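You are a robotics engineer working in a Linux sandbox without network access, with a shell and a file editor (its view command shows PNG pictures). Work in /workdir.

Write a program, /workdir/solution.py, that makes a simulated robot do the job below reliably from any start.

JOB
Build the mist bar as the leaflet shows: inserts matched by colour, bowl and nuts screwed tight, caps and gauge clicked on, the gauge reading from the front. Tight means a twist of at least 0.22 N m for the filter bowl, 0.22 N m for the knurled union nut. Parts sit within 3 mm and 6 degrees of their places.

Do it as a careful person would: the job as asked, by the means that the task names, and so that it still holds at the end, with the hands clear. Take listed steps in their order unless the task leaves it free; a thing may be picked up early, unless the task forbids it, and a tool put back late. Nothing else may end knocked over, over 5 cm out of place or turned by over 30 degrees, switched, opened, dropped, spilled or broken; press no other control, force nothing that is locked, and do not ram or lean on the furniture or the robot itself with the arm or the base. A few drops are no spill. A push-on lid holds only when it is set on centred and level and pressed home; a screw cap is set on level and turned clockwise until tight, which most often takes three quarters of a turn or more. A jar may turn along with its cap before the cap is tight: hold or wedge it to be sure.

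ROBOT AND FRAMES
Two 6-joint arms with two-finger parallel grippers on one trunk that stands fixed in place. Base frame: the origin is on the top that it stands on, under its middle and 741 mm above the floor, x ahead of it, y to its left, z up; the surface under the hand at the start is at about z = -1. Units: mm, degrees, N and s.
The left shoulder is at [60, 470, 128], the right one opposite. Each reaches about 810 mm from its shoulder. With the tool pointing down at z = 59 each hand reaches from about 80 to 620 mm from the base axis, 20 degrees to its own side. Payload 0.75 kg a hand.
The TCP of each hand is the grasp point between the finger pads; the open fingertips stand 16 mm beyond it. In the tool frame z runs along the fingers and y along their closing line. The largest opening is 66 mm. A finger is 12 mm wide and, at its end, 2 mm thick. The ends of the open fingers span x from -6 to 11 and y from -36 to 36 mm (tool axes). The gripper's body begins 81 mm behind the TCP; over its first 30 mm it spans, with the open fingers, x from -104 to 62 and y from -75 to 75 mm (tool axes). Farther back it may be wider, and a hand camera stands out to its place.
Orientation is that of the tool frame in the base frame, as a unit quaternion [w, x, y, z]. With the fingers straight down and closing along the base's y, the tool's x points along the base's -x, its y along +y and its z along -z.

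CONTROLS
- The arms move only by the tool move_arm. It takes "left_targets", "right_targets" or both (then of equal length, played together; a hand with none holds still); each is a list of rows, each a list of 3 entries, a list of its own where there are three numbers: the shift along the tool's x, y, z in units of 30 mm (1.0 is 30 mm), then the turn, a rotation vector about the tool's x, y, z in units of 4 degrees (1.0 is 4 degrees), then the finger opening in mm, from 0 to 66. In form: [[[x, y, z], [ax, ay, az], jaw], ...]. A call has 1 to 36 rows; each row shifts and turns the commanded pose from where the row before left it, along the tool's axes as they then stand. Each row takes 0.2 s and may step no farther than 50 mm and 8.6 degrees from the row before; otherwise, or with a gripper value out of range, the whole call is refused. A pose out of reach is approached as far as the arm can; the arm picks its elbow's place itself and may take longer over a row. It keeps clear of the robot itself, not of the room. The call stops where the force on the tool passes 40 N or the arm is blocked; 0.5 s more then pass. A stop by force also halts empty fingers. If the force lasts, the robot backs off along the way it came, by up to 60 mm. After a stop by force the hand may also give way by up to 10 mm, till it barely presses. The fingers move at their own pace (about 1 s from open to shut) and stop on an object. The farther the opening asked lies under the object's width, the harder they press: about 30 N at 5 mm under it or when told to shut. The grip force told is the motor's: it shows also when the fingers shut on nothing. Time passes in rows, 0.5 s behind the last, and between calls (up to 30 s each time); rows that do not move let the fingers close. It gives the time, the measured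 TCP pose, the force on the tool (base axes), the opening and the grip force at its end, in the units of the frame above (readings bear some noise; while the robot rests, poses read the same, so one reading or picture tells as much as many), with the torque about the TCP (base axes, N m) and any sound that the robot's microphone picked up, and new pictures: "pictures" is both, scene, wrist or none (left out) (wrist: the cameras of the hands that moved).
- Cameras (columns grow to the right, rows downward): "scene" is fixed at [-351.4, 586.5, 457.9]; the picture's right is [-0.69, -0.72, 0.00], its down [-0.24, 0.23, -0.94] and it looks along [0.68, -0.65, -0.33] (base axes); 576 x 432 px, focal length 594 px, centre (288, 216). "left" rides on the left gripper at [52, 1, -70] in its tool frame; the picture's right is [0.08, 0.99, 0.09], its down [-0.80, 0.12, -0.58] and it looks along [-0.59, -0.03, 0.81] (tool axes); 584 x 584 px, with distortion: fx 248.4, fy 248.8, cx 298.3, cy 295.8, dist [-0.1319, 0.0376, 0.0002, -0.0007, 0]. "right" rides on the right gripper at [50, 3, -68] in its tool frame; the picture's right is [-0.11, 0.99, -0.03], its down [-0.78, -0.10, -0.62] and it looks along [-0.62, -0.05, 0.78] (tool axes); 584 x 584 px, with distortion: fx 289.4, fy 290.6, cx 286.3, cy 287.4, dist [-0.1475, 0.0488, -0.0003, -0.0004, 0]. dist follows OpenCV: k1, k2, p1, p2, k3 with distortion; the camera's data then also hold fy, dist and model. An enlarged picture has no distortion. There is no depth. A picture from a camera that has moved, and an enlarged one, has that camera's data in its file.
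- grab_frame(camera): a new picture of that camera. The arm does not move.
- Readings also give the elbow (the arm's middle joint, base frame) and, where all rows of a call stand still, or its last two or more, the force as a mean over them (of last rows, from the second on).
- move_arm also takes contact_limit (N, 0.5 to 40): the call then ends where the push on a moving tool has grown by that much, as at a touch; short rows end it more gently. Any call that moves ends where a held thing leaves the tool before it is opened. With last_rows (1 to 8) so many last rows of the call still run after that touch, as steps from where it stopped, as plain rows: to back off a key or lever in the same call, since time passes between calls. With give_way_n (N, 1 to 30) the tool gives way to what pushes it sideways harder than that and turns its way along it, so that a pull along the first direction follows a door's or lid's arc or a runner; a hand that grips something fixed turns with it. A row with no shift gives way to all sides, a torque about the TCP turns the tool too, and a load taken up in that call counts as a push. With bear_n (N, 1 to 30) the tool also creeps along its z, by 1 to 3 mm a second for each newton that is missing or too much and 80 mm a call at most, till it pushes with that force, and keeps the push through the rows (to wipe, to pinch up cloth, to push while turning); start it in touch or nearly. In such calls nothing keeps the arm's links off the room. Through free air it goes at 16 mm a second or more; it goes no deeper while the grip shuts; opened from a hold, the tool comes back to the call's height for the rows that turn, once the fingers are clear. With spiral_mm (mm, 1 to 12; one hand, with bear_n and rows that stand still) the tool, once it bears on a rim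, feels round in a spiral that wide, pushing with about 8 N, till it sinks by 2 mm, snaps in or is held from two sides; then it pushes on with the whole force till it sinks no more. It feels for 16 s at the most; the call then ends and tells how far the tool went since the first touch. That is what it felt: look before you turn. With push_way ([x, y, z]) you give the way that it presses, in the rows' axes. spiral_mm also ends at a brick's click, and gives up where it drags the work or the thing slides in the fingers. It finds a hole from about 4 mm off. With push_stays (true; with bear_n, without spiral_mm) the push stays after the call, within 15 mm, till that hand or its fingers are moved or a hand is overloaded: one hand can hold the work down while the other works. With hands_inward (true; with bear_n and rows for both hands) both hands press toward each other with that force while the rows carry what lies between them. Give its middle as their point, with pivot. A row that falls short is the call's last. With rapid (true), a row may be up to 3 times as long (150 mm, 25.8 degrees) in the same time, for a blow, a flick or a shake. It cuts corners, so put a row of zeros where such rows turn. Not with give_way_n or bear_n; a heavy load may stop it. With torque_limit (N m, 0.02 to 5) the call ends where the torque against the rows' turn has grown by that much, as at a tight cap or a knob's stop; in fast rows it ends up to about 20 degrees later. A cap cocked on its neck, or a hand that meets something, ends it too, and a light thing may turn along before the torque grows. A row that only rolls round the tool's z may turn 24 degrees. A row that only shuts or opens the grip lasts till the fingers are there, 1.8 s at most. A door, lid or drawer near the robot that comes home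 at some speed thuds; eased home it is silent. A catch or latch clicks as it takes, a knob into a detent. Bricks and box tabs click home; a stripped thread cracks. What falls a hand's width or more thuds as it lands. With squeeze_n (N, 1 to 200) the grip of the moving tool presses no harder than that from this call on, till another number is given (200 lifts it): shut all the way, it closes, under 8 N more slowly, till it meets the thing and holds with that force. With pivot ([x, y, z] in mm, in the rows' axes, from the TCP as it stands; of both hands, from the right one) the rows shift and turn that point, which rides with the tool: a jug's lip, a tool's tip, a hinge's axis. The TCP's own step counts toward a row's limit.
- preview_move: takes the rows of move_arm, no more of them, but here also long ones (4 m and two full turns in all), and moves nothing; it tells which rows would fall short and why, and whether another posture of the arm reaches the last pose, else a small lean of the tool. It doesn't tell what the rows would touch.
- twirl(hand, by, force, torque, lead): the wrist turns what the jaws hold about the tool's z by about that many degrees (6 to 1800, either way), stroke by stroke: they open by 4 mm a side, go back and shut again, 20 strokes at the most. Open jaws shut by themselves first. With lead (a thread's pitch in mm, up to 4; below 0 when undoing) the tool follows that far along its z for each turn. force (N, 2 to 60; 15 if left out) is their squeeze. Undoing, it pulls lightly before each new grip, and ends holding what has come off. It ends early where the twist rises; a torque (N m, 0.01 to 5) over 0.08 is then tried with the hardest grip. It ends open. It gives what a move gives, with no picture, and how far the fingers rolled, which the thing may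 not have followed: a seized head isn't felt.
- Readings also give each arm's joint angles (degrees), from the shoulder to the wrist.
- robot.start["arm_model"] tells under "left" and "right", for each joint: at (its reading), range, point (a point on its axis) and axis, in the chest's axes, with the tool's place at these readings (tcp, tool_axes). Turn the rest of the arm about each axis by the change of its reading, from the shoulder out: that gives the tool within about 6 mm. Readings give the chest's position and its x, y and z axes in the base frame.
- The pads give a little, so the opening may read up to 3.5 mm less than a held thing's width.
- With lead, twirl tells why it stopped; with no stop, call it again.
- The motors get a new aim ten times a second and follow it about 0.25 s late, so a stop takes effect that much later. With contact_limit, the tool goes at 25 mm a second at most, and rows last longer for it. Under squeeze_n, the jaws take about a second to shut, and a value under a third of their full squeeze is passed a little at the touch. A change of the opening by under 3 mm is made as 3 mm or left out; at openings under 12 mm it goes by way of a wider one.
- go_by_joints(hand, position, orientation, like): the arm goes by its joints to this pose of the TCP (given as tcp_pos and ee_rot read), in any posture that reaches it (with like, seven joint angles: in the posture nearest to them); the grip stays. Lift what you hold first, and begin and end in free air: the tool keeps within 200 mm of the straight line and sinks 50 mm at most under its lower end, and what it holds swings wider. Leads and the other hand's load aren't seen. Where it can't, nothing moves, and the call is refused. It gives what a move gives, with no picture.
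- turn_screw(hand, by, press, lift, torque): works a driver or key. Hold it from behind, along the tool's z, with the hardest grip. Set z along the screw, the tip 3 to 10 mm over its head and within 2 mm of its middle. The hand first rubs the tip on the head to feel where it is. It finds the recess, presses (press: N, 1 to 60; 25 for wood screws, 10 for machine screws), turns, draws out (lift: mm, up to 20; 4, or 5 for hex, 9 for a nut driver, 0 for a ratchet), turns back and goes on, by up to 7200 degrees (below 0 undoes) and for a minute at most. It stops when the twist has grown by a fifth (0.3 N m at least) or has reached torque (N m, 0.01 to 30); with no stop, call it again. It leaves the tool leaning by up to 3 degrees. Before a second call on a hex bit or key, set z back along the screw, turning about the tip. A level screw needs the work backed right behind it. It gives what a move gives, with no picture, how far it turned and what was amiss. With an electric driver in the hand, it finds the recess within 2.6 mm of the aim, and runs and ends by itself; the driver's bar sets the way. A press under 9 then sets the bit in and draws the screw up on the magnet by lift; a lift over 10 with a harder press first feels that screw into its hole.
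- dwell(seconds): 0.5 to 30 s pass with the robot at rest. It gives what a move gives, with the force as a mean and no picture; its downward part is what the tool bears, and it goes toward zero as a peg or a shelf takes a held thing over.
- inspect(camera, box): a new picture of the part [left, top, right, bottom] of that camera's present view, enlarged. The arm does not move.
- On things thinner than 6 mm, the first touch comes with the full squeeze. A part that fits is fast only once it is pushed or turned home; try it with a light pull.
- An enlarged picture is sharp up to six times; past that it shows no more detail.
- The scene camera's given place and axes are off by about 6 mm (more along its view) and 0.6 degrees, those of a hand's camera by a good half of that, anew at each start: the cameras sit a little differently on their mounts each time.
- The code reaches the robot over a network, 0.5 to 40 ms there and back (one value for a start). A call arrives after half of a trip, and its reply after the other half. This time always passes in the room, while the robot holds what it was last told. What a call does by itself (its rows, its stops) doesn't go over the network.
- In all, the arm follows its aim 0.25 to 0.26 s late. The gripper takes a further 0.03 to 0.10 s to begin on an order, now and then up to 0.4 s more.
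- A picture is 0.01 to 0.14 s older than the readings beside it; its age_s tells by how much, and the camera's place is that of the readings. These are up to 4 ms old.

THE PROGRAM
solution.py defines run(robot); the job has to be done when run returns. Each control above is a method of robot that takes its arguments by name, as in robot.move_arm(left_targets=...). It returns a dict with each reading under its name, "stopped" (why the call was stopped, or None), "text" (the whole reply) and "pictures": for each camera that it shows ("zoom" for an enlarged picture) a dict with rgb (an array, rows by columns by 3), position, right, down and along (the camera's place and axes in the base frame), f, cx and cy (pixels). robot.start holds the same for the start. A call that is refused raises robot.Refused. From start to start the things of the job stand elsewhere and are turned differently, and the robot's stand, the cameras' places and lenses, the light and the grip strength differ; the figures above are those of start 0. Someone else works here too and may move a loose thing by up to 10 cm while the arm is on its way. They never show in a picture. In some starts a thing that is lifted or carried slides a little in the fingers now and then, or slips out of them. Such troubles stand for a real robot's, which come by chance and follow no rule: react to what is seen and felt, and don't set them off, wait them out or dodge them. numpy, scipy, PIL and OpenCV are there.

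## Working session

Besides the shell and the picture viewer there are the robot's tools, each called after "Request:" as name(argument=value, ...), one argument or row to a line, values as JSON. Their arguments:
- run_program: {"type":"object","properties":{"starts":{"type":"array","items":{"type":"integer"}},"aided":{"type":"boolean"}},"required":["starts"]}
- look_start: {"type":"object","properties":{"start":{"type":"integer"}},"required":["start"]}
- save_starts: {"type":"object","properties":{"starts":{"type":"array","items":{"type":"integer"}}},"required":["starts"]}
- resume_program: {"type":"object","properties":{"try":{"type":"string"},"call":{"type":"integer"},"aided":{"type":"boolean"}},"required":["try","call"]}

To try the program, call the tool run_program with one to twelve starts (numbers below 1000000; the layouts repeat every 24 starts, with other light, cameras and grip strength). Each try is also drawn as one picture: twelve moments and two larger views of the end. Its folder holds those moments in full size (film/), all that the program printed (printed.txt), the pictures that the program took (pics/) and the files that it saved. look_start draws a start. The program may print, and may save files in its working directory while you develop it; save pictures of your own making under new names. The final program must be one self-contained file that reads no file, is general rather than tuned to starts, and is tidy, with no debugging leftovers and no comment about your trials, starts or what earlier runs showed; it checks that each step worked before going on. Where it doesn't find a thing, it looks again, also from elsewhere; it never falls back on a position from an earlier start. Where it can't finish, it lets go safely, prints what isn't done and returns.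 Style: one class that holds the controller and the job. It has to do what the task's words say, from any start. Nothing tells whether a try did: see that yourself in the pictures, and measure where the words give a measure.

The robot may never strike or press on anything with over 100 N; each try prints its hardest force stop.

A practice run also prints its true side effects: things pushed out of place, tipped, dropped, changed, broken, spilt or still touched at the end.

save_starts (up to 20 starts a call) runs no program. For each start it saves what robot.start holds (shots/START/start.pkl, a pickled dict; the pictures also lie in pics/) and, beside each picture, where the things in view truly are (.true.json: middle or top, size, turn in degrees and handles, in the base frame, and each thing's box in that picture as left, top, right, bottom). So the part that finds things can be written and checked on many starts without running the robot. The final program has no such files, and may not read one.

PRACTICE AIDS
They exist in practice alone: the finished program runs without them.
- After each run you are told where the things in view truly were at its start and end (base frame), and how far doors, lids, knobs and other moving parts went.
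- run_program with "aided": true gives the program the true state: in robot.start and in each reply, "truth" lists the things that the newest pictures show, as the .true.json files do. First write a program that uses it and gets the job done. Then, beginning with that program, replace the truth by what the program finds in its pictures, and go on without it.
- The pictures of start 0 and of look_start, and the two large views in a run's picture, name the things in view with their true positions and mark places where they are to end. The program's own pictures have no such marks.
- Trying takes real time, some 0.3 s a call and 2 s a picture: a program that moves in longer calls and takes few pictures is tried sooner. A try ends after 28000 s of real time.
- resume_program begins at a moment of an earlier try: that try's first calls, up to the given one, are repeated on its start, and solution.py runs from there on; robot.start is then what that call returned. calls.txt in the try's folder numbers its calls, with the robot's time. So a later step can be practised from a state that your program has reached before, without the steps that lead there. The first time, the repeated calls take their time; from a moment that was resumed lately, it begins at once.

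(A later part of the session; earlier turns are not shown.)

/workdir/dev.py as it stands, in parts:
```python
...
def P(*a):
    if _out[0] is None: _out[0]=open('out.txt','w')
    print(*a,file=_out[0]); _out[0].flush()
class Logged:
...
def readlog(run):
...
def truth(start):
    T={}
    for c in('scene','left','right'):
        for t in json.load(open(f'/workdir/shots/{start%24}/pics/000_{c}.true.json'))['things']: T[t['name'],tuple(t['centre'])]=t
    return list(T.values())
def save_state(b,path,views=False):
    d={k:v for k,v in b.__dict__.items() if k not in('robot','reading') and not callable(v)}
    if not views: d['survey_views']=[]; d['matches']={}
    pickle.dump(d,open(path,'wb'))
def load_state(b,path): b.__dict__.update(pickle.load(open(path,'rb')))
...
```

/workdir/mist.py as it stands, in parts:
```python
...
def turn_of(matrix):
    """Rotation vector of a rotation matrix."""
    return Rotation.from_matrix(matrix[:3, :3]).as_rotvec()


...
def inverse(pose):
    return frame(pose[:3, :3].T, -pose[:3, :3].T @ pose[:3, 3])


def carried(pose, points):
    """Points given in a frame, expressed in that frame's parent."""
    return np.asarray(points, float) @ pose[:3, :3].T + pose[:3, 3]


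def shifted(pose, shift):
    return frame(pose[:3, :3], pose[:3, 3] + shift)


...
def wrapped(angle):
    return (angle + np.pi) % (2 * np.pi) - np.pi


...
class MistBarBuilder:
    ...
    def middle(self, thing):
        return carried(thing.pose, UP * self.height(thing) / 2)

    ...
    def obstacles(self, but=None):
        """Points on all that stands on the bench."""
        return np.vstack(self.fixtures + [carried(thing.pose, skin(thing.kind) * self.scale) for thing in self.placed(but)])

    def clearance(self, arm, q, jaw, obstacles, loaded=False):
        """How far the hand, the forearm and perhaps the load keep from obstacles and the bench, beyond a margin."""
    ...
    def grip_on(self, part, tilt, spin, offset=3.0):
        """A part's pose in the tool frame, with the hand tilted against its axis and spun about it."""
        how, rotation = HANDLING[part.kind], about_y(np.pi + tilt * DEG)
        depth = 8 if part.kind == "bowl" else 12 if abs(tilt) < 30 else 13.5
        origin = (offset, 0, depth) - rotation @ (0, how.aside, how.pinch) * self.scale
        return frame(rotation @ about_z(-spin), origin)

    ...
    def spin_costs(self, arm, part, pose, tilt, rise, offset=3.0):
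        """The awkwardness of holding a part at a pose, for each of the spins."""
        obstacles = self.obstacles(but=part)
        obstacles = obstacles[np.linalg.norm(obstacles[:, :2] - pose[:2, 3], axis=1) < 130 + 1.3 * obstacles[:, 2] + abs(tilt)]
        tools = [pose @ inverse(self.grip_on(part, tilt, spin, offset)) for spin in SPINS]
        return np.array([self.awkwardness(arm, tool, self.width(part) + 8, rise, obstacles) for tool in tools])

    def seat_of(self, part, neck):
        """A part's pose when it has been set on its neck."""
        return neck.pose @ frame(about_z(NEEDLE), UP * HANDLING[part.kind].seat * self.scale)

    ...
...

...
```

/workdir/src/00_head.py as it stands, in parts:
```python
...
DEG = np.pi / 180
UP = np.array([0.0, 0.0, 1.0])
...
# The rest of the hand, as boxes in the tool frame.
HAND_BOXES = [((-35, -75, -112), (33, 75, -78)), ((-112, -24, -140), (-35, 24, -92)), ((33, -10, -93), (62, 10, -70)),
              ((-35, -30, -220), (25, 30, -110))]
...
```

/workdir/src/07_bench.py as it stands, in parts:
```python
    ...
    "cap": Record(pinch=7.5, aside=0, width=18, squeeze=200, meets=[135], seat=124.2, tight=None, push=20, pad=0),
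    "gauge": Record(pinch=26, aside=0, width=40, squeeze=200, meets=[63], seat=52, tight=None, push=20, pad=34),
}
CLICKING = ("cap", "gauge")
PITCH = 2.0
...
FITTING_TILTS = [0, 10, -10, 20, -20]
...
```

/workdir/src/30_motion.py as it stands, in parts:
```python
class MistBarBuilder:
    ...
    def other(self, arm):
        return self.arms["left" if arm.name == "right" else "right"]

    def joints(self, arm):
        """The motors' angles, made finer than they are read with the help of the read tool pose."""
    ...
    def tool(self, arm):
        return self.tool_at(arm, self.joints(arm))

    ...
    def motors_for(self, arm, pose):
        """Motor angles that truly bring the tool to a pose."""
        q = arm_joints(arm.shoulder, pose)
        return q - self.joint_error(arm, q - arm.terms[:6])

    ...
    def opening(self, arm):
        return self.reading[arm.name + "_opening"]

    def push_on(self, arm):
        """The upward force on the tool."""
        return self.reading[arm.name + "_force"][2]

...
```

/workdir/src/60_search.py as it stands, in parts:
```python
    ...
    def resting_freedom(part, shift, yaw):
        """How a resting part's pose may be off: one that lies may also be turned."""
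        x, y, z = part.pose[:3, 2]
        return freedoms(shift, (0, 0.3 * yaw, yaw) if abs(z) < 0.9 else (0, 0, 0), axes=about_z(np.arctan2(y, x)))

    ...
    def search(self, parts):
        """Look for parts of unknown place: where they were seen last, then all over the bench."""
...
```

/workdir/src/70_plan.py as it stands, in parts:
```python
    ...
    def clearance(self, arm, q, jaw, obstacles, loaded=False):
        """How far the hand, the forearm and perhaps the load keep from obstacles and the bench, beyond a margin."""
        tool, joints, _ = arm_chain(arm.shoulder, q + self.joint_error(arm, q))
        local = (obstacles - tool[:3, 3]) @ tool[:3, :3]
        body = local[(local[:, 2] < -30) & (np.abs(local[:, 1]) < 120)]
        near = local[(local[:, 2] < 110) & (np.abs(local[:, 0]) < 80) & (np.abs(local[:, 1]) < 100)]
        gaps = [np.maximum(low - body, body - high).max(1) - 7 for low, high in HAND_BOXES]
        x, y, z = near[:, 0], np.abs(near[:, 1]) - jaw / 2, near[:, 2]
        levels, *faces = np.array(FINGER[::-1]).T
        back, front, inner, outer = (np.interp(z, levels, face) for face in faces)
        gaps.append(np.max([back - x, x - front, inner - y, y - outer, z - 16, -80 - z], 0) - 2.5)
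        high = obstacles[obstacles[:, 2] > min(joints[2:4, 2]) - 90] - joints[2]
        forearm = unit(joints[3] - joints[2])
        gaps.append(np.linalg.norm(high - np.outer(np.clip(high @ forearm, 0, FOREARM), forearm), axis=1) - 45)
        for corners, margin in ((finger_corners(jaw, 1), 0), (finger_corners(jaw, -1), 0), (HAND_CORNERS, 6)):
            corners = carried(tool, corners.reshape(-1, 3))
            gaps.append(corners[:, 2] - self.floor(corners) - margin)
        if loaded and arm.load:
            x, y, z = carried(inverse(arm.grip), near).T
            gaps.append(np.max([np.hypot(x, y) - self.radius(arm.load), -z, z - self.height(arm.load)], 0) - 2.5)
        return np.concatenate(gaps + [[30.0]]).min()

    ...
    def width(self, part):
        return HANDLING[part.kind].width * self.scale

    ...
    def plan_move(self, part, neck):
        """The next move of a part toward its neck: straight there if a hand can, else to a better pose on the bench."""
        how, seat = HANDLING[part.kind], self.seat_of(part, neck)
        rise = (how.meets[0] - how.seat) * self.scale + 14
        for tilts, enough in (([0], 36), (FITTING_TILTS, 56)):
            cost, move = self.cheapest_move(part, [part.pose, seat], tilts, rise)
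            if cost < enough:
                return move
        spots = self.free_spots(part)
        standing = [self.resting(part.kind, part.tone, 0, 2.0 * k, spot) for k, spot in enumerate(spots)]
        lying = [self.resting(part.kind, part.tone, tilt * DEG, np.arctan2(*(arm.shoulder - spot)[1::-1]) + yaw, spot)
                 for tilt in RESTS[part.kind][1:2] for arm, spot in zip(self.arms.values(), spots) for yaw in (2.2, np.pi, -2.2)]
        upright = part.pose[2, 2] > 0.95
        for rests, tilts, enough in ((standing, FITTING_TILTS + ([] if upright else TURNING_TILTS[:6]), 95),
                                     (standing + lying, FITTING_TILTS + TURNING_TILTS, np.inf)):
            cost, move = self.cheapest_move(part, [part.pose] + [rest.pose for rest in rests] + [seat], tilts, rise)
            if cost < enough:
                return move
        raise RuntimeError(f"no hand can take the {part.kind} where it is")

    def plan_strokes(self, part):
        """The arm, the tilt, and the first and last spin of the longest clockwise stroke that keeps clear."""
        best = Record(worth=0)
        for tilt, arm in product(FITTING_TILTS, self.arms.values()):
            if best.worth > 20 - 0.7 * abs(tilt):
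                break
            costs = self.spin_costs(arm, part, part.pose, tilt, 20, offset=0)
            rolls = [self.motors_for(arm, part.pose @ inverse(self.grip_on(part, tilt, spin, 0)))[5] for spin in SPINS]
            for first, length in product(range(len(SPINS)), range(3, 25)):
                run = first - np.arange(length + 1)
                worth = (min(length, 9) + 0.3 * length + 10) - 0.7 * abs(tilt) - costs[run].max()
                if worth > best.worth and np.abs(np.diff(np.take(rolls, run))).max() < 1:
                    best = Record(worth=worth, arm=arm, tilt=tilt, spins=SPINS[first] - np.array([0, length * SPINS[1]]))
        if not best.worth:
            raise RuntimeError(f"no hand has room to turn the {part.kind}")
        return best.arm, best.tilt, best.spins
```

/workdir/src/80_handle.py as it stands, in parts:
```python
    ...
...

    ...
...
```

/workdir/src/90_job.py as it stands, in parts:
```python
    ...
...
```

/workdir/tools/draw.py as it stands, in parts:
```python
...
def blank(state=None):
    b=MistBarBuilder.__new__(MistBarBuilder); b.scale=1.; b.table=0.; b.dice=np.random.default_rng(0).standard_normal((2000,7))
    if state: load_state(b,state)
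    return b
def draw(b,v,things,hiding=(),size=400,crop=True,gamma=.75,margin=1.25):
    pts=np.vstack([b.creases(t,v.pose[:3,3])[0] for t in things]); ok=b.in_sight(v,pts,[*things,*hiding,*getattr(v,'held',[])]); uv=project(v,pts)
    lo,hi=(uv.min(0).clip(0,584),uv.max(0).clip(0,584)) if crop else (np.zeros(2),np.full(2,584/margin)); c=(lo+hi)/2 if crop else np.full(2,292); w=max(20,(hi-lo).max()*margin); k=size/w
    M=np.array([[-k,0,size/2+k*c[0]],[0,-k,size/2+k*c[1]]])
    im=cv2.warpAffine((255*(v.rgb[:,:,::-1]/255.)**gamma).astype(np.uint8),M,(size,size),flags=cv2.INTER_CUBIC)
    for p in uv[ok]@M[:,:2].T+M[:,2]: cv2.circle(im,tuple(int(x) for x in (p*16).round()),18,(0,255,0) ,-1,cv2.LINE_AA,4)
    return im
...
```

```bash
        view = self.snap(arm, np.vstack([
            carried(thing.pose, circle(self.radius(thing) + margin, level, angles)) for thing in things
            for level in (SHAPES[thing.kind][0][1] * self.scale - margin, self.height(thing) + margin)]))
        if arm.load and arm.load is not things[0]:
            view.held = [Record(kind=arm.load.kind, pose=view.tool @ arm.grip)]
        return view

    def neighbours(self, thing):
        """What stands near enough to hide some of a thing."""
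        return [other for other in self.placed()
                if other is not thing and np.linalg.norm(other.pose[:2, 3] - thing.pose[:2, 3]) < 80]

    def lose(self, part, why):
        """Forget a part's place, so that it is looked for again."""
        self.misses.append((part.kind, self.middle(part)))
        if part.neck:
            part.neck.parts = [other for other in part.neck.parts if other is not part]
        part.pose = part.neck = None
        raise RuntimeError(f"the {part.kind} {why}")

    def lose_load(self, arm):
        part, arm.load = arm.load, None
        part.pose = self.tool(arm) @ arm.grip
        self.lose(part, "slipped out of the fingers")

    def colours(self, view, thing, points):
        """The colours at those of a thing's points that a view shows, and which these are."""
        points = carried(thing.pose, points * self.scale)
        seen = self.in_sight(view, points, [thing])
        column, row = project(view, points[seen]).round().astype(int).T
        return view.rgb[row, column].astype(float), seen

    def read_needle(self, view, gauge):
        """Turn a gauge's pose so that its x runs along the red needle. Returns whether the needle shows."""
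        angles, radii = np.arange(360) * DEG, np.linspace(5, 12, 15)
        colours, seen = self.colours(view, gauge, circle(radii, 38, angles[:, None]).reshape(-1, 3))
        redness = np.zeros(len(seen))
        redness[seen] = colours[:, 0] - colours[:, 1]
        redness[seen] -= np.median(redness[seen]) if seen.any() else 0
        redness = redness.reshape(len(angles), -1).mean(1)
        if redness.max() < 12:
            return False
        weights = np.maximum(0, redness - redness.max() / 2) * (np.abs(wrapped(angles - angles[redness.argmax()])) < 0.4)
        gauge.pose = gauge.pose @ frame(about_z(np.angle(weights @ np.exp(1j * angles))))
        return True

    def locate(self, arm, part):
        """Measure a loose part from close by, trying it both ways round."""
        view = self.look(arm, [part], 14)
        flipped = Record(kind=part.kind, pose=part.pose @ frame(about_y(np.pi), UP * self.height(part)))
        if abs(part.pose[2, 2]) < 0.1:
            middle = frame(origin=self.middle(part))
            flipped.pose = middle @ frame(about_z(np.pi)) @ inverse(middle) @ part.pose
        freedom, hiding = self.resting_freedom(part, (5, 5, 2), 0.12), self.neighbours(part)
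        score = self.fit([part], [view], freedom, (10, 4, 1.5), hiding)
        if part.kind not in ("seal", "screen"):
            rival = self.fit([flipped], [view], freedom, (10, 4, 1.5), hiding)
            if rival > score + 0.03 * (part.pose[2, 2] > 0.9):
                part.pose, score = flipped.pose, rival
        if score < SURE:
            self.lose(part, "isn't where it was seen")
        if part.kind == "gauge":
            self.read_needle(view, part)

    def measure_grip(self, arm):
        """Measure how the held part sits between the fingers."""
        part = arm.load
        for doubt in (1, 3):
            part.pose = self.tool(arm) @ arm.grip
            view = self.look(arm, [part], 4 * doubt)
            freedom = freedoms((1.5 * doubt, 0.7, 1.5 * doubt), (1.5 * DEG, 4 * DEG * doubt, 0), axes=view.tool)
            if self.fit([part], [view], freedom, (4 * doubt, 3, 1.2)) > SURE:
                if part.kind == "gauge":
                    self.read_needle(view, part)
                arm.grip = inverse(view.tool) @ part.pose
                return
        part.pose = self.tool(arm) @ arm.grip
        if self.opening(arm) < 2:
            self.lose_load(arm)
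        raise RuntimeError(f"the {part.kind} can't be made out between the fingers")

    def measure_neck(self, arm, neck):
        """Measure a neck and what is on it from nearly straight above."""
        stack = [neck] + neck.parts
        view = self.look(arm, stack, 8)
        self.fit(stack, [view], freedoms((1.5, 1.5, 0.5)), (4, 1.5))
        for part in neck.parts:
            if part.kind == "riser":
                self.fit([part], [view], freedoms((0.6, 0.6, 0.3), (DEG, DEG, 0)), (3, 1.2), self.neighbours(part))

    def measure_fitted(self, arm, part, neck):
        """Measure a part on its neck. Returns the height of its foot over the bench at nominal size."""
        view = self.look(arm, [part], 10)
        freedom = freedoms((1, 1, 3), (2 * DEG, 2 * DEG, 0))
        if self.fit([part], [view], freedom, (6, 3, 1.2), self.neighbours(part)) < SURE:
            self.lose(part, "isn't on its seat")
        if part.kind == "gauge":
            self.read_needle(view, part)
        if np.linalg.norm(self.middle(part)[:2] - neck.pose[:2, 3]) > 2.7 or angle_between(part.pose[:3, 2], UP) > 5 * DEG:
            raise RuntimeError(f"the {part.kind} sits askew")
        return (part.pose[2, 3] - neck.pose[2, 3]) / self.scale

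    # ------------------------------------------------------------------ handling

    def press(self, arm, goal, force, depth=np.inf):
        """Lower the tool to a pose, pushing harder as it meets resistance: gently at first, and with up to a force
        over the last part of the way. Returns the way left and whether something clicked."""
        q = self.motors_for(arm, goal)
        give = arm_jacobian(arm.shoulder, q, goal[:3, 3])[2] / STIFFNESS
        downward = (self.motors_for(arm, shifted(goal, -3 * UP)) - q) / (0.08 * DEG)
        lead = np.clip(np.clip(arm.aim - self.joints(arm), -DRAG, DRAG) + DRAG * downward, -DRAG, DRAG)
        push, clicked, left = 0.0, False, self.tool(arm)[2, 3] - goal[2, 3]
        for _ in range(40):
            lead += 0.4 * (self.motors_for(arm, shifted(goal, UP * left)) - self.joints(arm))
            aim = self.motors_for(arm, shifted(goal, UP * (left - np.clip(left + 1, 0, 3)))) + lead - give * push
            stopped = self.play(arm, [(arm.aim + aim) / 2, aim])
            clicked = "snap" in str(self.reading.get("heard"))
            before, left = left, self.tool(arm)[2, 3] - goal[2, 3]
            if stopped or clicked or left < -3 or self.push_on(arm) > 33:
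                break
            if before - left < 1.0:
                most = force if left < depth else min(force, 3) + 1
                if push >= most:
                    break
                push = min(most, push + 4)
        self.play(arm, list(np.linspace(arm.aim, self.joints(arm), 3)))
        return left, clicked

    def reach_down(self, arm, tool, rise):
        """Come down onto a tool pose from some way above it."""
        self.glide(arm, self.backed(tool, rise))
        self.settle(arm, self.backed(tool, rise), across=1.5, along=4)
        self.glide(arm, tool, 7)
        self.settle(arm, tool, (0, 0, 12), across=0.8, along=1.0, tries=5)
        if np.linalg.norm(self.tool(arm)[:3, 3] - tool[:3, 3]) > 3:
            raise RuntimeError("the fingers are held up on their way down")

    def close_on(self, arm, part):
        arm.jaw = 0.0
        self.play(arm, [arm.aim], squeeze_n=HANDLING[part.kind].squeeze)
        if not max(1.5, self.width(part) - 4.5) < self.opening(arm) < self.width(part) + 2.5:
            raise RuntimeError(f"the fingers didn't close on the {part.kind}")

    def let_go(self, arm, rise):
        """Open the fingers a little and lift them off what they held."""
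        if arm.load:
            arm.load.pose, arm.load = self.tool(arm) @ arm.grip, None
        if arm.jaw == 0:
            self.set_jaw(arm, max(14.0, self.opening(arm) + 9))
        self.rise(arm, rise)

    def rise(self, arm, distance):
        """Lift the tool, as far as the arm reaches."""
        tool = self.tool(arm)
        path = self.line(arm, tool, self.backed(tool, distance), 8)
        self.follow(arm, [q for q in path if self.in_range(q, -4 * DEG)])
        self.correct_aim(arm)

    def approach(self, part, neck):
        """Bring a hand over a loose part and locate it from there. Returns the move that is to be made with it."""
        for _ in range(4):
            move, before = self.plan_move(part, neck), part.pose
            move.arm.jaw = min(66.0, self.width(part) + 30)
            self.travel(move.arm, self.backed(before @ inverse(move.grip), 55))
            self.locate(move.arm, part)
            change = inverse(before) @ part.pose
            if np.linalg.norm(change[:3, 3]) < 6 and np.linalg.norm(turn_of(change)) < 8 * DEG:
                return move
        raise RuntimeError(f"the {part.kind} doesn't keep still")

    def pick(self, part, move):
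        arm, tool = move.arm, part.pose @ inverse(move.grip)
        jaws = np.minimum(66, self.width(part) + np.array([9] if part.kind == "seal" else [22, 14, 8]))
        q, obstacles = self.motors_for(arm, tool), self.obstacles(but=part)
        rooms = np.array([self.clearance(arm, q, jaw, obstacles) for jaw in jaws])
        self.set_jaw(arm, jaws[np.argmax(rooms >= min(2.0, rooms.max()))])
        self.reach_down(arm, tool, 12 if part.kind in ("seal", "insert") else 24)
        self.close_on(arm, part)
        arm.load, arm.grip = part, inverse(self.tool(arm)) @ part.pose
        arm.grip[1, 3] = move.grip[1, 3]
        self.rise(arm, 45)
        self.measure_grip(arm)

    def carrying(self, arm, goal):
        """The tool pose that brings the held part to a pose."""
        return goal @ inverse(arm.grip)

    def set_down(self, arm, goal):
        """Put the held part down on the bench."""
        self.travel(arm, shifted(self.carrying(arm, goal), 35 * UP))
        self.measure_grip(arm)
        tool = self.carrying(arm, goal)
        self.glide(arm, shifted(tool, 6 * UP), 8)
        self.settle(arm, shifted(tool, 6 * UP), arm.grip[:3, 3], across=2, along=2)
        self.press(arm, shifted(tool, -UP), 0)
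        self.let_go(arm, 50)

    def over_neck(self, arm, neck, goal, level):
        """The tool pose that holds the part's foot at a nominal height on the axis of what stands on a neck."""
        guide = next((part for part in neck.parts if part.kind == "riser" and level > 90), neck).pose
        height = neck.pose[2, 3] + level * self.scale
        return self.carrying(arm, frame(goal[:3, :3], np.r_[carried(guide, UP * (height - guide[2, 3]))[:2], height]))

    def pass_onto(self, arm, neck, goal, meet):
        """Lower the held part over the edge that it meets at some height, feeling around if it catches there.
        From the last such edge it goes on to its seat. Returns whether it clicked."""
        part = arm.load
        how = HANDLING[part.kind]
        end = meet - 2.5 if part.kind == "seal" else how.seat if meet == how.meets[-1] else meet - 7
        force = how.push if end == how.seat else 0
        for nudge in NUDGES:
            hover = shifted(self.over_neck(arm, neck, goal, meet + 3.5), nudge)
            self.glide(arm, hover, 6)
            self.settle(arm, hover, arm.grip[:3, 3], across=1.2, along=2)
            self.measure_grip(arm)
            self.settle(arm, shifted(self.over_neck(arm, neck, goal, meet + 3.5), nudge), arm.grip[:3, 3], across=0.45)
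            left, clicked = self.press(arm, shifted(self.over_neck(arm, neck, goal, end), nudge), force, meet - end - 3)
            if clicked or left < max(3.0, meet - end - 4) or part.kind == "seal":
                return clicked
        raise RuntimeError(f"the {part.kind} catches on its way down")

    def press_home(self, arm, part, seat):
        """Press on a part's top with the fingertips. Returns whether it clicked."""
        how, rotation = HANDLING[part.kind], self.tool(arm)[:3, :3]
        top = seat[:3, 3] + UP * self.height(part)
        tool = frame(rotation, top - rotation @ (4, 0, 16))
        above = shifted(tool, UP * (max(0.0, part.pose[2, 3] - seat[2, 3]) + 5))
        self.glide(arm, shifted(above, 8 * UP), 8)
        self.set_jaw(arm, max(3.0, how.pad * self.scale))
        self.glide(arm, above, 5)
        self.settle(arm, above, (4, 0, 16), across=0.6)
        clicked = self.press(arm, tool, how.push + 8)[1]
        self.rise(arm, 35)
        return clicked

    def mount(self, arm, neck, goal):
        """Set the held part on its neck, push it home and see that it sits there."""
        part = arm.load
        how = HANDLING[part.kind]
        top = max(thing.pose[2, 3] + self.height(thing) for thing in [neck] + neck.parts)
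        top = (top - neck.pose[2, 3]) / self.scale
        hover = self.over_neck(arm, neck, goal, top + 22)
        self.travel(arm, shifted(hover, -35 * unit(hover[:3, 0] * (1, 1, 0))))
        self.measure_neck(arm, neck)
        self.measure_grip(arm)
        self.glide(arm, self.over_neck(arm, neck, goal, top + 12))
        self.settle(arm, self.over_neck(arm, neck, goal, top + 10), arm.grip[:3, 3], across=1.5, along=4)
        clicked = [self.pass_onto(arm, neck, goal, meet) for meet in how.meets][-1]
        self.let_go(arm, self.height(part) - how.pinch + 22)
        for tries_left in (2, 1, 0):
            self.set_jaw(arm, 2 * self.radius(part) + 26)
            proud = self.measure_fitted(arm, part, neck) - how.seat
            if clicked or proud < 2.0 and (part.kind not in CLICKING or not tries_left):
                break
            if not tries_left:
                raise RuntimeError(f"the {part.kind} doesn't go home")
            clicked = self.press_home(arm, part, self.seat_of(part, neck))
            part.pose[2, 3] = self.seat_of(part, neck)[2, 3]
        if part.kind == "gauge" and angle_between(part.pose[:3, 0], self.seat_of(part, neck)[:3, 0]) > 4.5 * DEG:
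            raise RuntimeError("the gauge doesn't face the front")

    def twist_on(self, arm):
        """The torque with which the held part resists a clockwise turn."""
        return self.reading[arm.name + "_wrist_torque"][2]

    def tighten(self, arm, axis):
        """Turn on in small steps till the twist is well beyond tight. Returns the highest twist felt."""
        start, lead = self.tool(arm), arm.aim - self.joints(arm)
        pivot, twist = frame(origin=axis), 0.0
        for angle in np.cumsum(np.linspace(1.2, 3, 16)) * DEG:
            q = self.motors_for(arm, pivot @ frame(about_z(-angle)) @ inverse(pivot) @ start)
            if not self.in_range(q, -4 * DEG) or self.play(arm, [q + lead] * 3):
                break
            twist = max(twist, self.twist_on(arm))
            if twist > 2 * TIGHT_TORQUE or angle > 10 * DEG and twist < 0.7 * TIGHT_TORQUE:
                break
        self.play(arm, [self.joints(arm) + lead] * 2)
        return twist

    def screw(self, part, neck):
        """Turn a part that rests on its thread clockwise, stroke by stroke, till it is tight."""
        how = HANDLING[part.kind]
        level = np.clip((part.pose[2, 3] - neck.pose[2, 3]) / self.scale, how.tight, how.seat)
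        part.pose = shifted(neck.pose, UP * level * self.scale)
        arm, tilt, (first, last) = self.plan_strokes(part)

        def holding(spin, sunk=0.0):
            return shifted(part.pose, -UP * sunk) @ inverse(self.grip_on(part, tilt, spin, 0))

        above = max(thing.pose[2, 3] + self.height(thing) for thing in neck.parts + [part]) + 30 - holding(first)[2, 3]
        arm.jaw = self.width(part) + 8
        self.travel(arm, self.backed(holding(first), above))
        self.reach_down(arm, holding(first), 24)
        spins, twist = np.linspace(first, last, int((first - last) / (7 * DEG)) + 2), 0.0
        sinking = (first - spins) / (2 * np.pi) * PITCH
        for _ in range(int(6 * PITCH / sinking[-1]) + 3):
            self.close_on(arm, part)
            before = self.tool(arm)
            stroke = [self.motors_for(arm, holding(spin, sunk)) for spin, sunk in zip(spins, sinking)]
            if self.follow(arm, stroke[1:], torque_limit=0.2) or self.twist_on(arm) > 0.2:
                twist = self.tighten(arm, part.pose[:3, 3])
            turned = -turn_of(self.tool(arm) @ inverse(before))[2] % (2 * np.pi)
            turned -= 2 * np.pi * (turned > 1.9 * np.pi)
            self.set_jaw(arm, self.width(part) + 8)
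            self.correct_aim(arm)
            if twist > 1.5 * TIGHT_TORQUE:
                break
            level = max(how.tight, level - turned / (2 * np.pi) * PITCH)
            part.pose = shifted(neck.pose, UP * level * self.scale)
            back = np.linspace(first - turned, first, int(abs(turned) / (7 * DEG)) + 2)
            self.follow(arm, [self.motors_for(arm, holding(spin)) for spin in back])
            self.settle(arm, holding(first), (0, 0, 12), across=0.8, along=1.0, tries=4)
        self.rise(arm, above)
        self.set_jaw(arm, 2 * self.radius(part) + 26)
        proud = self.measure_fitted(arm, part, neck) - how.tight
        if twist < 1.5 * TIGHT_TORQUE or proud > 2.7:
            raise RuntimeError(f"the {part.kind} didn't screw down tight")
E
cat > src/90_job.py <<'E'

    # ------------------------------------------------------------------ the job

    def steps_left(self):
        """The leaflet's steps that are still to be done, in its order: each a kind of part and its neck."""
        filter_neck, socket, *ports = self.necks
        steps = [(kind, filter_neck) for kind in ("seal", "screen", "bowl")]
        steps += [(kind, port) for kind in ("insert", "riser", "nut", "cap") for port in ports] + [("gauge", socket)]
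        return [(kind, neck) for kind, neck in steps if all(part.kind != kind for part in neck.parts)]

    def choose_part(self, kind, neck):
        """The insert of the neck's colour, or that one of like parts which leaves the least to be handed over."""
        parts = [part for part in self.parts
                 if part.kind == kind and part.neck is None and (kind != "insert" or part.tone == neck.tone)]
        necks = [other for needed, other in self.steps_left() if needed == kind]

        def strain(part, neck):
            reach = min(max(np.linalg.norm(thing.pose[:2, 3] - arm.shoulder[:2]) for thing in (part, neck))
                        for arm in self.arms.values())
            way = np.linalg.norm(part.pose[:2, 3] - neck.pose[:2, 3])
            return np.clip(reach, 520, 640) + 0.01 * way - 500 * (way < 15)

        return min(permutations(parts), key=lambda order: sum(map(strain, order, necks)))[0]

    def do_step(self, kind, neck):
        self.search(self.parts)
        part = self.choose_part(kind, neck)
        for _ in range(5):
            move = self.approach(part, neck)
            self.pick(part, move)
            if move.last:
                break
            self.set_down(move.arm, move.goal)
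        else:
            raise RuntimeError(f"the {kind} can't be brought into a good grip")
        self.mount(move.arm, neck, move.goal)
        if HANDLING[kind].tight:
            self.screw(part, neck)
        part.neck = neck
        neck.parts.append(part)

    def free_hands(self):
        """After a setback: put down what is held, and lift the hands off the work."""
        for arm in self.arms.values():
            if arm.load:
                self.rise(arm, 90)
                arm.load.pose = self.tool(arm) @ arm.grip
                spot = self.free_spots(arm.load)[HANDS.index(arm.name)]
                lowest = carried(arm.load.pose, skin(arm.load.kind) * self.scale)[:, 2].min()
                self.set_down(arm, shifted(arm.load.pose, spot - np.r_[self.middle(arm.load)[:2], lowest]))
            elif self.tool(arm)[2, 3] < 170:
                self.let_go(arm, 60)

    def build(self):
        self.survey()
        setbacks = Counter()
        while self.steps_left():
            kind, neck = self.steps_left()[0]
            try:
                if setbacks[kind, id(neck)]:
                    self.free_hands()
                self.do_step(kind, neck)
            except (RuntimeError, self.robot.Refused) as setback:
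                print("Setback:", setback)
                setbacks[kind, id(neck)] += 1
                if setbacks[kind, id(neck)] > 5:
                    break
        for arm in self.arms.values():
            self.park(arm)


def run(robot):
    MistBarBuilder(robot).build()
E
python3 - <<'E'
p='/workdir/src/00_head.py'; s=open(p).read()
s=s.replace("from functools","from collections import Counter\nfrom functools").replace("SCAN = 24\n","# Half the cells of a scan across an outline, and the fit's score from which a part counts as seen.\nSCAN, SURE = 24, 0.28\n")
open(p,'w').write(s)
p='/workdir/src/07_bench.py'; s=open(p).read()
s+='''# Sideways steps with which a part that catches on an edge is tried again.
NUDGES = np.array([(0, 0, 0), (0, 0, 0), (1, 0, 0), (-0.5, 0.9, 0), (-0.5, -0.9, 0), (-1.7, 0, 0), (0.9, 1.5, 0),
                   (0.9, -1.5, 0)])
'''
open(p,'w').write(s)
E
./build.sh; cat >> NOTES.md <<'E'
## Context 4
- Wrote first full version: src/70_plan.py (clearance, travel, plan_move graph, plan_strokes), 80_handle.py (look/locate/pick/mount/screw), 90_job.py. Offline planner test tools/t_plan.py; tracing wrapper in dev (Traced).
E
cat > tools/t_plan.py <<'E'
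import sys; sys.path.insert(0,'/workdir/tools')
from label import *
def world(n):
    r=Replay(f'/workdir/runs/0{10 if n in(0,11,12) else 30}_start{n}'); b=MistBarBuilder(r); load_state(b,f'/workdir/state/v{n}.pkl')
    z=b.landmarks[:,2]; b.table=np.median(z[np.abs(z+4)<10]); V=b.survey_views
    for a in b.arms.values(): a.load=None
    b.lay_out(V); b.find_bar(V); b.find_furniture(V); sc,L=pickle.load(open(f'/workdir/state/lab{n}.pkl','rb'))
    for p in b.parts:
        l=next(l for l in L if l.kind==p.kind); L=[x for x in L if x is not l]; p.pose=l.pose
    b.survey_views=[]; save_state(b,f'/workdir/state/w{n}.pkl')
def sim(b,n):
    o=[]; t0=time.time(); cm=b.cheapest_move; last=[0]
    def spy(*a): r=cm(*a); last[0]=r[0]; return r
    b.cheapest_move=spy
    for kind,neck in b.steps_left():
        p=b.choose_part(kind,neck); s=kind[:3]+':'
        for _ in range(5):
            try: m=b.plan_move(p,neck)
            except RuntimeError: s+='FAIL'; p.pose=b.seat_of(p,neck); break
            tilt=wrapped(np.arctan2(m.grip[0,2],m.grip[2,2])-np.pi)/DEG
            s+=m.arm.name[0].upper()+(f'{tilt:.0f}' if abs(tilt)>1 else '')+(f'({last[0]:.0f})' if last[0]>34 else '')+('' if m.last else ('>' if m.goal[2,2]>.9 else '~')); p.pose=m.goal
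            if m.last: break
        if HANDLING[kind].tight:
            p.pose=shifted(neck.pose,UP*HANDLING[kind].seat*b.scale)
            try: a,t,sp=b.plan_strokes(p); s+=f'[{a.name[0]}{t or ""} {(sp[0]-sp[1])/DEG:.0f}]'
            except RuntimeError: s+='[FAIL]'
        p.neck=neck; neck.parts.append(p); o.append(s)
    print(n,f'{time.time()-t0:.0f}s',' '.join(o),flush=True)
if __name__=='__main__':
  for n in map(int,sys.argv[1:]):
    if not os.path.exists(f'/workdir/state/w{n}.pkl'): world(n)
    sim(blank(f'/workdir/state/w{n}.pkl'),n)
E
(python3 tools/t_plan.py 0 1 3 11 12 & python3 tools/t_plan.py 13 14 18 19 22; wait) 2>&1 | tail -30
```

```text
0 37s sea:FAIL scr:L bow:L-38(62)>L[l 240] ins:R ins:R ins:R ris:R ris:R ris:R nut:R[l 240] nut:R[r 100] nut:R[r 100] cap:R cap:R cap:R gau:L-20(54)
13 85s sea:FAIL scr:R90(103)~R60(63)>L bow:L60(67)>L[l 240] ins:R ins:R ins:R ris:R ris:R ris:R-90(101)~R60(63)>R nut:R[l 240] nut:R[l 240] nut:R[r 220] cap:R cap:R cap:R gau:L
1 57s sea:FAIL scr:R38(61)>R bow:R60(61)>R[r 240] ins:L10 ins:L ins:L ris:L10 ris:L-38(62)>L ris:L nut:L-20(36)[r10 100] nut:L[l 240] nut:L[l 210] cap:L-20(37) cap:L cap:L gau:R20(50)
14 21s sea:FAIL scr:L bow:L-20(41)[l 240] ins:R ins:R ins:R ris:L ris:R ris:R nut:R[l 240] nut:R[l 240] nut:R[r 240] cap:R cap:R cap:R gau:L
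3 39s sea:FAIL scr:L bow:L60(61)>L[l 240] ins:R ins:R ins:R ris:R ris:R60(82)>R ris:R nut:R[r 240] nut:R[r 240] nut:R[r 240] cap:R cap:R cap:R gau:L-20(50)
18 34s sea:FAIL scr:L bow:L[l 240] ins:R ins:R ins:R ris:R ris:R60(67)>R ris:R nut:R[l 240] nut:R[r 240] nut:R[r 240] cap:R cap:R cap:R gau:L
11 19s sea:FAIL scr:R bow:R[l 240] ins:L10 ins:L ins:L10 ris:L ris:L ris:L nut:L[l 240] nut:L[l 240] nut:L[l 240] cap:L cap:L cap:L gau:R
19 46s sea:FAIL scr:L bow:L60(64)>L[l 240] ins:R ins:R ins:R ris:L ris:L60(63)>L ris:R nut:R[l 240] nut:R[l 240] nut:R[l 240] cap:R cap:R(51) cap:R gau:L
12 34s sea:FAIL scr:R bow:R60(75)>R[r 240] ins:L ins:L ins:L ris:L ris:L ris:L nut:L[l 100] nut:L[l 240] nut:L[l 100] cap:L cap:L cap:L gau:R
22 20s sea:FAIL scr:R bow:R[r 240] ins:L ins:L ins:L ris:L ris:L ris:L nut:L[l 100] nut:L[l 100] nut:L[l 100] cap:L cap:L cap:L gau:R
```

```bash
cd /workdir && python3 - <<'E'
import sys; sys.path.insert(0,'/workdir/tools')
from t_plan import *
print([(n,t['name'][-6:],t['tilt']) for n in range(24) for t in truth(n) if t['tilt']>1])
b=blank('/workdir/state/w0.pkl')
for kind,neck in b.steps_left()[:-1]:
    p=b.choose_part(kind,neck); p.pose=b.seat_of(p,neck); p.neck=neck; neck.parts.append(p)
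g=b.parts[-1]; a=b.arms['left']
for pose in (g.pose,b.seat_of(g,b.necks[1])):
    print(b.spin_costs(a,g,pose,0,30).round())
    print(np.array([b.clearance(a,b.motors_for(a,pose@inverse(b.grip_on(g,0,s))),48,b.obstacles(g)) for s in SPINS]).round())
E
```

```text
[(0, 'r bowl', 93), (1, 'r bowl', 93), (2, 'r bowl', 90), (3, 'r tube', 91), (3, 'r bowl', 93), (5, 'r bowl', 93), (6, 'r bowl', 78), (7, 'r bowl', 93), (8, 'r bowl', 93), (9, 'r bowl', 93), (10, 'r bowl', 93), (12, 'r bowl', 93), (13, 'screen', 90), (13, 'r tube', 92), (13, 'r bowl', 93), (14, 'r bowl', 81), (17, 'r bowl', 93), (18, 'r tube', 91), (19, 'r tube', 91), (19, 'r bowl', 93), (20, 'r bowl', 93), (23, 'r bowl', 93)]
[inf  7. inf inf inf inf inf inf  5. inf inf inf inf inf inf inf inf inf inf inf inf inf inf inf inf inf inf inf inf inf inf inf inf inf inf inf]
[ -9.  -0.  -3.  -9. -13. -13. -11.  -8.   1.  -4. -13. -16. -16. -16. -16. -16. -16. -16. -14.  -8.  -2.  -2.  -2.  -2.  -2.  -2.  -4. -12. -16. -16. -16. -16. -16. -16. -16. -16.]
[ 8. inf inf inf inf inf inf inf inf  2.  0.  0.  0.  0.  0.  0.  0.  0.  2. inf inf inf inf inf inf inf inf  5.  1.  1.  1.  1.  3.  6. inf inf]
[ 0. -5. -6. -5. -3. -3. -4. -5. -4.  4. 11. 11. 11. 11. 11. 11. 11. 11.  4. -4. -5. -4. -3. -3. -5. -6. -5.  0.  8.  8.  8.  8.  8.  8.  8.  8.]
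```

```bash
cd /workdir && python3 - <<'E'
def sub(p,*prs):
    s=open(p).read()
    for a,b in prs:
        assert a in s,(p,a); s=s.replace(a,b)
    open(p,'w').write(s)
sub('src/07_bench.py',('"gauge": Record(pinch=26','"gauge": Record(pinch=28'),('CLICKING =','# The seal is let go just over the lip of its neck, and pressed down from there.\nSEAL_RELEASE = 66.5\nCLICKING ='))
sub('src/00_head.py',('(33, 75, -78)','(33, 75, -80)'))
sub('src/70_plan.py',('.max(1) - 7 for low','.max(1) - 5 for low'),
('''        rise = (how.meets[0] - how.seat) * self.scale + 14
''','''        if part.kind == "seal":
            seat = shifted(seat, UP * (SEAL_RELEASE - how.seat) * self.scale)
        rise = neck.pose[2, 3] + how.meets[0] * self.scale + 14 - seat[2, 3]
'''),
('def plan_strokes(self, part):','def plan_strokes(self, part, present):'),
('product(FITTING_TILTS, self.arms.values())','product(FITTING_TILTS, (present, self.other(present)))'),
('best.worth > 20 -','best.worth > 17 -'))
sub('src/80_handle.py',('meet - 2.5 if part.kind','SEAL_RELEASE if part.kind'),('def screw(self, part, neck)','def screw(self, arm, part, neck)'),('self.plan_strokes(part)','self.plan_strokes(part, arm)'))
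sub('src/90_job.py',('self.screw(part, neck)','self.screw(move.arm, part, neck)'))
sub('src/60_search.py',('0.3 * yaw','0.6 * yaw'))
open('tools/ed.py','w').write('''import subprocess
def sub(p,*prs):
    p='/workdir/'+p if '/' in p or p.endswith('.py') else __import__('glob').glob(f'/workdir/src/{p}*')[0]; s=open(p).read()
    for a,b in prs:
        assert a in s,(p,a); s=s.replace(a,b)
    open(p,'w').write(s); subprocess.run('/workdir/build.sh')
def method(name,text):
    import glob,re
    for p in glob.glob('/workdir/src/*.py'):
        s=open(p).read(); m=re.search(r'(    @staticmethod\\n)?    def '+name+r'\\(.*?(?=\\n    def |\\n    @|\\n    # ---|\\n\\ndef |\\Z)',s,re.S)
        if m: open(p,'w').write(s[:m.start()]+text.strip('\\n')+'\\n'+s[m.end():]); subprocess.run('/workdir/build.sh'); return
    raise KeyError(name)
''')
E
cat >> dev.py <<'E'
def F(v,d=1): return ','.join(f'{x:.{d}f}' for x in np.ravel(v))
class Traced(MistBarBuilder):
    def p(s,*a): P(s.robot.n,*a)
    def fit(s,things,views,freedom,reaches=(6.,2.),hiding=()):
        who=sys._getframe(1).f_code.co_name; t=things[0]; m=s.middle(t); ax=t.pose[:3,2].copy()
        sc=super().fit(things,views,freedom,reaches,hiding)
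        if who not in('take_stock','find_bar','weigh'):
            v=views[-1]; R=v.tool[:3,:3]
            s.p(' ',who.replace('measure_',''),t.kind,f'{sc:.2f} d',F((s.middle(t)-m)@R),'r',F(np.cross(ax,t.pose[:3,2])@R[:,:2]/DEG),'at',F(t.pose[:3,3]))
            sys.path.insert(0,'/workdir/tools'); from draw import draw
            os.makedirs('fits',exist_ok=True); k=0
            while os.path.exists(f'fits/{s.robot.n}_{k}.jpg'): k+=1
            cv2.imwrite(f'fits/{s.robot.n}_{k}.jpg',draw(s,v,things,hiding,size=300,margin=1.5))
        return sc
    def call(s,control,**kw):
        r=super().call(control,**kw)
        if r.get('stopped') or r.get('heard'): s.p('  !',str(r.get('stopped'))[:90],r.get('heard'))
        if s.trail is not None: s.trail.append(s.watch())
        return r
    trail=None
    def press(s,arm,goal,*a):
        s.watch=lambda:f'{s.tool(arm)[2,3]-goal[2,3]:.1f}/{s.push_on(arm):.0f}'; s.trail=[s.watch()]
        try: return super().press(arm,goal,*a)
        finally: s.p('  press',' '.join(s.trail),'xy',F(s.tool(arm)[:2,3]-goal[:2,3])); s.trail=None
    def tighten(s,arm,*a):
        q=s.joints(arm)[5]; s.watch=lambda:f'{(s.joints(arm)[5]-q)/DEG:.0f}/{s.twist_on(arm):.2f}'; s.trail=[s.watch()]
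        try: return super().tighten(arm,*a)
        finally: s.p('  tighten',' '.join(s.trail),'o',s.opening(arm)); s.trail=None
    def settle(s,arm,goal,point=(0,0,0),**kw):
        ok=super().settle(arm,goal,point,**kw)
        if not ok: s.p('  unsettled',sys._getframe(1).f_code.co_name,F(carried(s.tool(arm),point)-carried(goal,point)),F(turn_of(s.tool(arm)@inverse(goal))/DEG),'F',F(s.reading[arm.name+'_force'],0))
        return ok
    def close_on(s,arm,part,*a):
        try: return super().close_on(arm,part,*a)
        finally:
            if sys._getframe(1).f_code.co_name=='pick': s.p('  shut',f'{s.opening(arm)-s.width(part):.1f}',s.reading[arm.name+'_gripper_force'])
    def plan_move(s,part,neck):
        t=time.process_time(); m=super().plan_move(part,neck)
        s.p('  plan',m.arm.name,f'{wrapped(np.arctan2(m.grip[0,2],m.grip[2,2])-np.pi)/DEG:.0f}','' if m.last else F(m.goal[:3,3],0),f'{time.process_time()-t:.0f}s'); return m
    def plan_strokes(s,*a):
        r=super().plan_strokes(*a); s.p('  strokes',r[0].name,r[1],F(r[2]/DEG,0)); return r
    def take_stock(s,views,parts):
        miss=[p for p in parts if p.pose is None]; super().take_stock(views,parts)
        s.p('stock',len(miss),'missing',[p.kind for p in parts if p.pose is None],[f'{p.kind} {F(s.middle(p),0)} t{np.arccos(p.pose[2,2].clip(-1,1))/DEG:.0f}' for p in miss if p.pose is not None and (len(miss)<16 or p.pose[2,2]<.9)])
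    def survey(s):
        super().survey(); s.p('survey scale',f'{s.scale:.3f} table {s.table:.1f} necks',F(s.necks[0].pose[:3,3]),F(s.necks[4].pose[:3,3]),[k.tone for k in s.necks[2:]],f'{time.time()-s.t0:.0f}s')
    def do_step(s,kind,neck):
        save_state(s,f's{s.robot.n}.pkl'); s.p('STEP',kind,[k is neck for k in s.necks].index(True),f'{time.time()-s.t0:.0f}s')
        try: return super().do_step(kind,neck)
        except Exception as e:
            s.p('SETBACK',repr(e)); s.fails+=1
            if s.fails>s.patience: raise Halt()
            raise
class Halt(BaseException): pass
def go(robot,resume=None,patience=99,prep=None):
    b=Traced(Logged(robot))
    if resume:
        load_state(b,f'/workdir/runs/{resume[0]}/s{resume[1]}.pkl'); b.robot.n=resume[1]; b.survey=lambda:None
    b.t0=time.time(); b.patience=patience; b.fails=0
    if prep: prep(b)
    try: b.build()
    except Halt: pass
    finally: b.p('END',len(b.steps_left()) if b.necks else '-',f'{time.time()-b.t0:.0f}s clock',b.reading['clock']); save_state(b,'end.pkl')
E
./build.sh; cat > solution.py <<'E'
import sys; sys.path.insert(0,'/workdir')
from dev import *
def run(robot): go(robot,patience=1)
E
python3 tools/t_plan.py 0 22; grep -n "arm_model" -r runs/029_start0/*.txt | head -2; python3 - <<'E'
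import sys; sys.path.insert(0,'/workdir')
from dev import *
print(readlog('/workdir/runs/029_start0')[0][3].keys())
E
```

```text
dict_keys(['stopped', 'text', 'clock', 'left_tcp_pos', 'left_ee_rot', 'left_force', 'left_wrist_torque', 'left_opening', 'left_gripper_force', 'left_joint angles', 'left_elbow', 'right_tcp_pos', 'right_ee_rot', 'right_force', 'right_wrist_torque', 'right_opening', 'right_gripper_force', 'right_joint angles', 'right_elbow', 'chest position', 'chest axes', '3.07 times; it has an f, cx and cy of its own', 'arm_model', 'pictures'])Traceback (most recent call last):
  File "/workdir/tools/t_plan.py", line 32, in <module>
    sim(blank(f'/workdir/state/w{n}.pkl'),n)
    ~~~^^^^^^^^^^^^^^^^^^^^^^^^^^^^^^^^^^^^^
  File "/workdir/tools/t_plan.py", line 25, in sim
    try: a,t,sp=b.plan_strokes(p); s+=f'[{a.name[0]}{t or ""} {(sp[0]-sp[1])/DEG:.0f}]'
                ~~~~~~~~~~~~~~^^^
TypeError: MistBarBuilder.plan_strokes() missing 1 required positional argument: 'present'
```

```bash
cd /workdir && sed -i 's/b.plan_strokes(p)/b.plan_strokes(p,m.arm)/' tools/t_plan.py && python3 - <<'E'
import sys; sys.path.insert(0,'/workdir/tools')
from ed import *
sub('dev.py',('''    b=Traced(Logged(robot))
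    if resume:
''','''    if not resume: b=Traced(Logged(robot))
    else:
        b=Traced.__new__(Traced); b.robot=Logged(robot); b.reading=robot.start
'''))
E
python3 tools/t_plan.py 0 22
```

```text
0 20s sea:L(36) scr:L bow:L-38(62)>L[l 240] ins:R ins:R ins:R ris:R ris:R ris:R nut:R[r 240] nut:R[r 100] nut:R[r 100] cap:R cap:R cap:R gau:L-20(45)
22 7s sea:R(42) scr:R bow:R[r 240] ins:L ins:L ins:L ris:L ris:L ris:L nut:L[l 100] nut:L[l 100] nut:L[l 100] cap:L cap:L cap:L gau:R
```

Request:
run_program(
  starts=[0,15],
)

```text
start 0: the program ran to its end; ended at 762 s after 544 calls; force stops 0; side effects: mb nut0 is still touched; picture: runs/031_start0/film.png
truly, at the start (base frame, mm): filter seal middle [212.0, 324.0, 23.0], turned -161.0 degrees; filter screen middle [427.0, 164.0, 29.0], turned 101.0 degrees; flow insert middle [198.0, -338.0, 23.0], turned -68.0 degrees; riser tube middle [351.0, -60.0, 34.0], turned -122.0 degrees; flow insert middle [246.0, -218.0, 23.0], turned -67.0 degrees; riser tube middle [154.0, -38.0, 34.0], turned 45.0 degrees; flow insert middle [211.0, -279.0, 23.0], turned -130.0 degrees; riser tube middle [528.0, -279.0, 34.0], turned -95.0 degrees; filter bowl middle [295.0, 355.0, 33.0], turned -109.0 degrees; pressure gauge middle [319.0, 146.0, 18.0], turned -30.0 degrees; knurled union nut middle [346.0, -241.0, 19.0], turned 122.0 degrees; mist cap middle [282.0, -235.0, 19.0], turned -11.0 degrees; knurled union nut middle [326.0, -311.0, 19.0], turned -35.0 degrees; mist cap middle [274.0, -293.0, 19.0], turned 137.0 degrees; knurled union nut middle [312.0, -372.0, 19.0], turned 91.0 degrees; mist cap middle [241.0, -348.0, 19.0], turned -161.0 degrees
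truly, at the end (base frame, mm): filter seal middle [269.0, 90.0, 53.0], turned 174.0 degrees; riser tube middle [272.0, -101.0, 99.0], turned -86.0 degrees; flow insert middle [272.0, -101.0, 64.0], turned -59.0 degrees; riser tube middle [271.0, -40.0, 99.0], turned 30.0 degrees; flow insert middle [273.0, -163.0, 64.0], turned -124.0 degrees; riser tube middle [273.0, -162.0, 99.0], turned 50.0 degrees; filter bowl middle [269.0, 90.0, 86.0], turned -129.0 degrees; pressure gauge middle [319.0, 146.0, 18.0], turned -30.0 degrees; knurled union nut middle [271.0, -40.0, 84.0], turned 137.0 degrees; mist cap middle [282.0, -236.0, 19.0], turned -10.0 degrees; knurled union nut middle [325.0, -311.0, 19.0], turned -35.0 degrees; mist cap middle [273.0, -294.0, 19.0], turned 138.0 degrees; knurled union nut middle [312.0, -372.0, 19.0], turned 91.0 degrees; mist cap middle [241.0, -350.0, 19.0], turned -161.0 degrees; outlet parts board middle [293.0, -298.0, 9.0], turned -101.0 degrees; leaflet middle [607.0, 1.0, 142.0], turned -88.0 degrees
Setback: the bowl isn't where it was seen

start 15: the program ran to its end; ended at 855 s after 710 calls; force stops 0; side effects: mb nut0 is still touched; picture: runs/031_start15/film.png
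truly, at the start (base frame, mm): filter seal middle [232.0, 331.0, 24.0], turned -71.0 degrees; filter screen middle [388.0, 88.0, 30.0], turned 58.0 degrees; flow insert middle [323.0, -346.0, 24.0], turned 177.0 degrees; riser tube middle [349.0, -72.0, 35.0], turned 168.0 degrees; flow insert middle [309.0, -245.0, 24.0], turned -91.0 degrees; riser tube middle [178.0, -71.0, 35.0], turned 31.0 degrees; flow insert middle [342.0, -258.0, 24.0], turned -156.0 degrees; riser tube middle [239.0, -204.0, 35.0], turned -161.0 degrees; filter bowl middle [308.0, 324.0, 40.0], turned -41.0 degrees; pressure gauge middle [311.0, 245.0, 37.0], turned -151.0 degrees; knurled union nut middle [420.0, -214.0, 20.0], turned 3.0 degrees; mist cap middle [369.0, -208.0, 20.0], turned -177.0 degrees; knurled union nut middle [425.0, -280.0, 20.0], turned -64.0 degrees; mist cap middle [376.0, -267.0, 20.0], turned -73.0 degrees; knurled union nut middle [436.0, -347.0, 20.0], turned 142.0 degrees; mist cap middle [368.0, -350.0, 20.0], turned 13.0 degrees
truly, at the end (base frame, mm): filter seal middle [270.0, 131.0, 54.0], turned -97.0 degrees; filter screen middle [270.0, 130.0, 81.0], turned 54.0 degrees; riser tube middle [276.0, -63.0, 102.0], turned -175.0 degrees; flow insert middle [276.0, -63.0, 67.0], turned -85.0 degrees; riser tube middle [275.0, -1.0, 102.0], turned 28.0 degrees; flow insert middle [279.0, -127.0, 67.0], turned -133.0 degrees; riser tube middle [279.0, -127.0, 102.0], turned -165.0 degrees; filter bowl middle [270.0, 130.0, 89.0], turned 10.0 degrees; pressure gauge middle [310.0, 246.0, 37.0], turned -151.0 degrees; knurled union nut middle [274.0, -1.0, 85.0], turned 59.0 degrees; mist cap middle [368.0, -208.0, 20.0], turned -177.0 degrees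; knurled union nut middle [425.0, -280.0, 20.0], turned -64.0 degrees; mist cap middle [375.0, -267.0, 20.0], turned -73.0 degrees; leaflet middle [562.0, 89.0, 123.0], turned -102.0 degrees; filter parts board middle [272.0, 290.0, 15.0], turned -93.0 degrees; outlet parts board middle [403.0, -279.0, 10.0], turned -85.0 degrees
Setback: the nut can't be made out between the fingers
```

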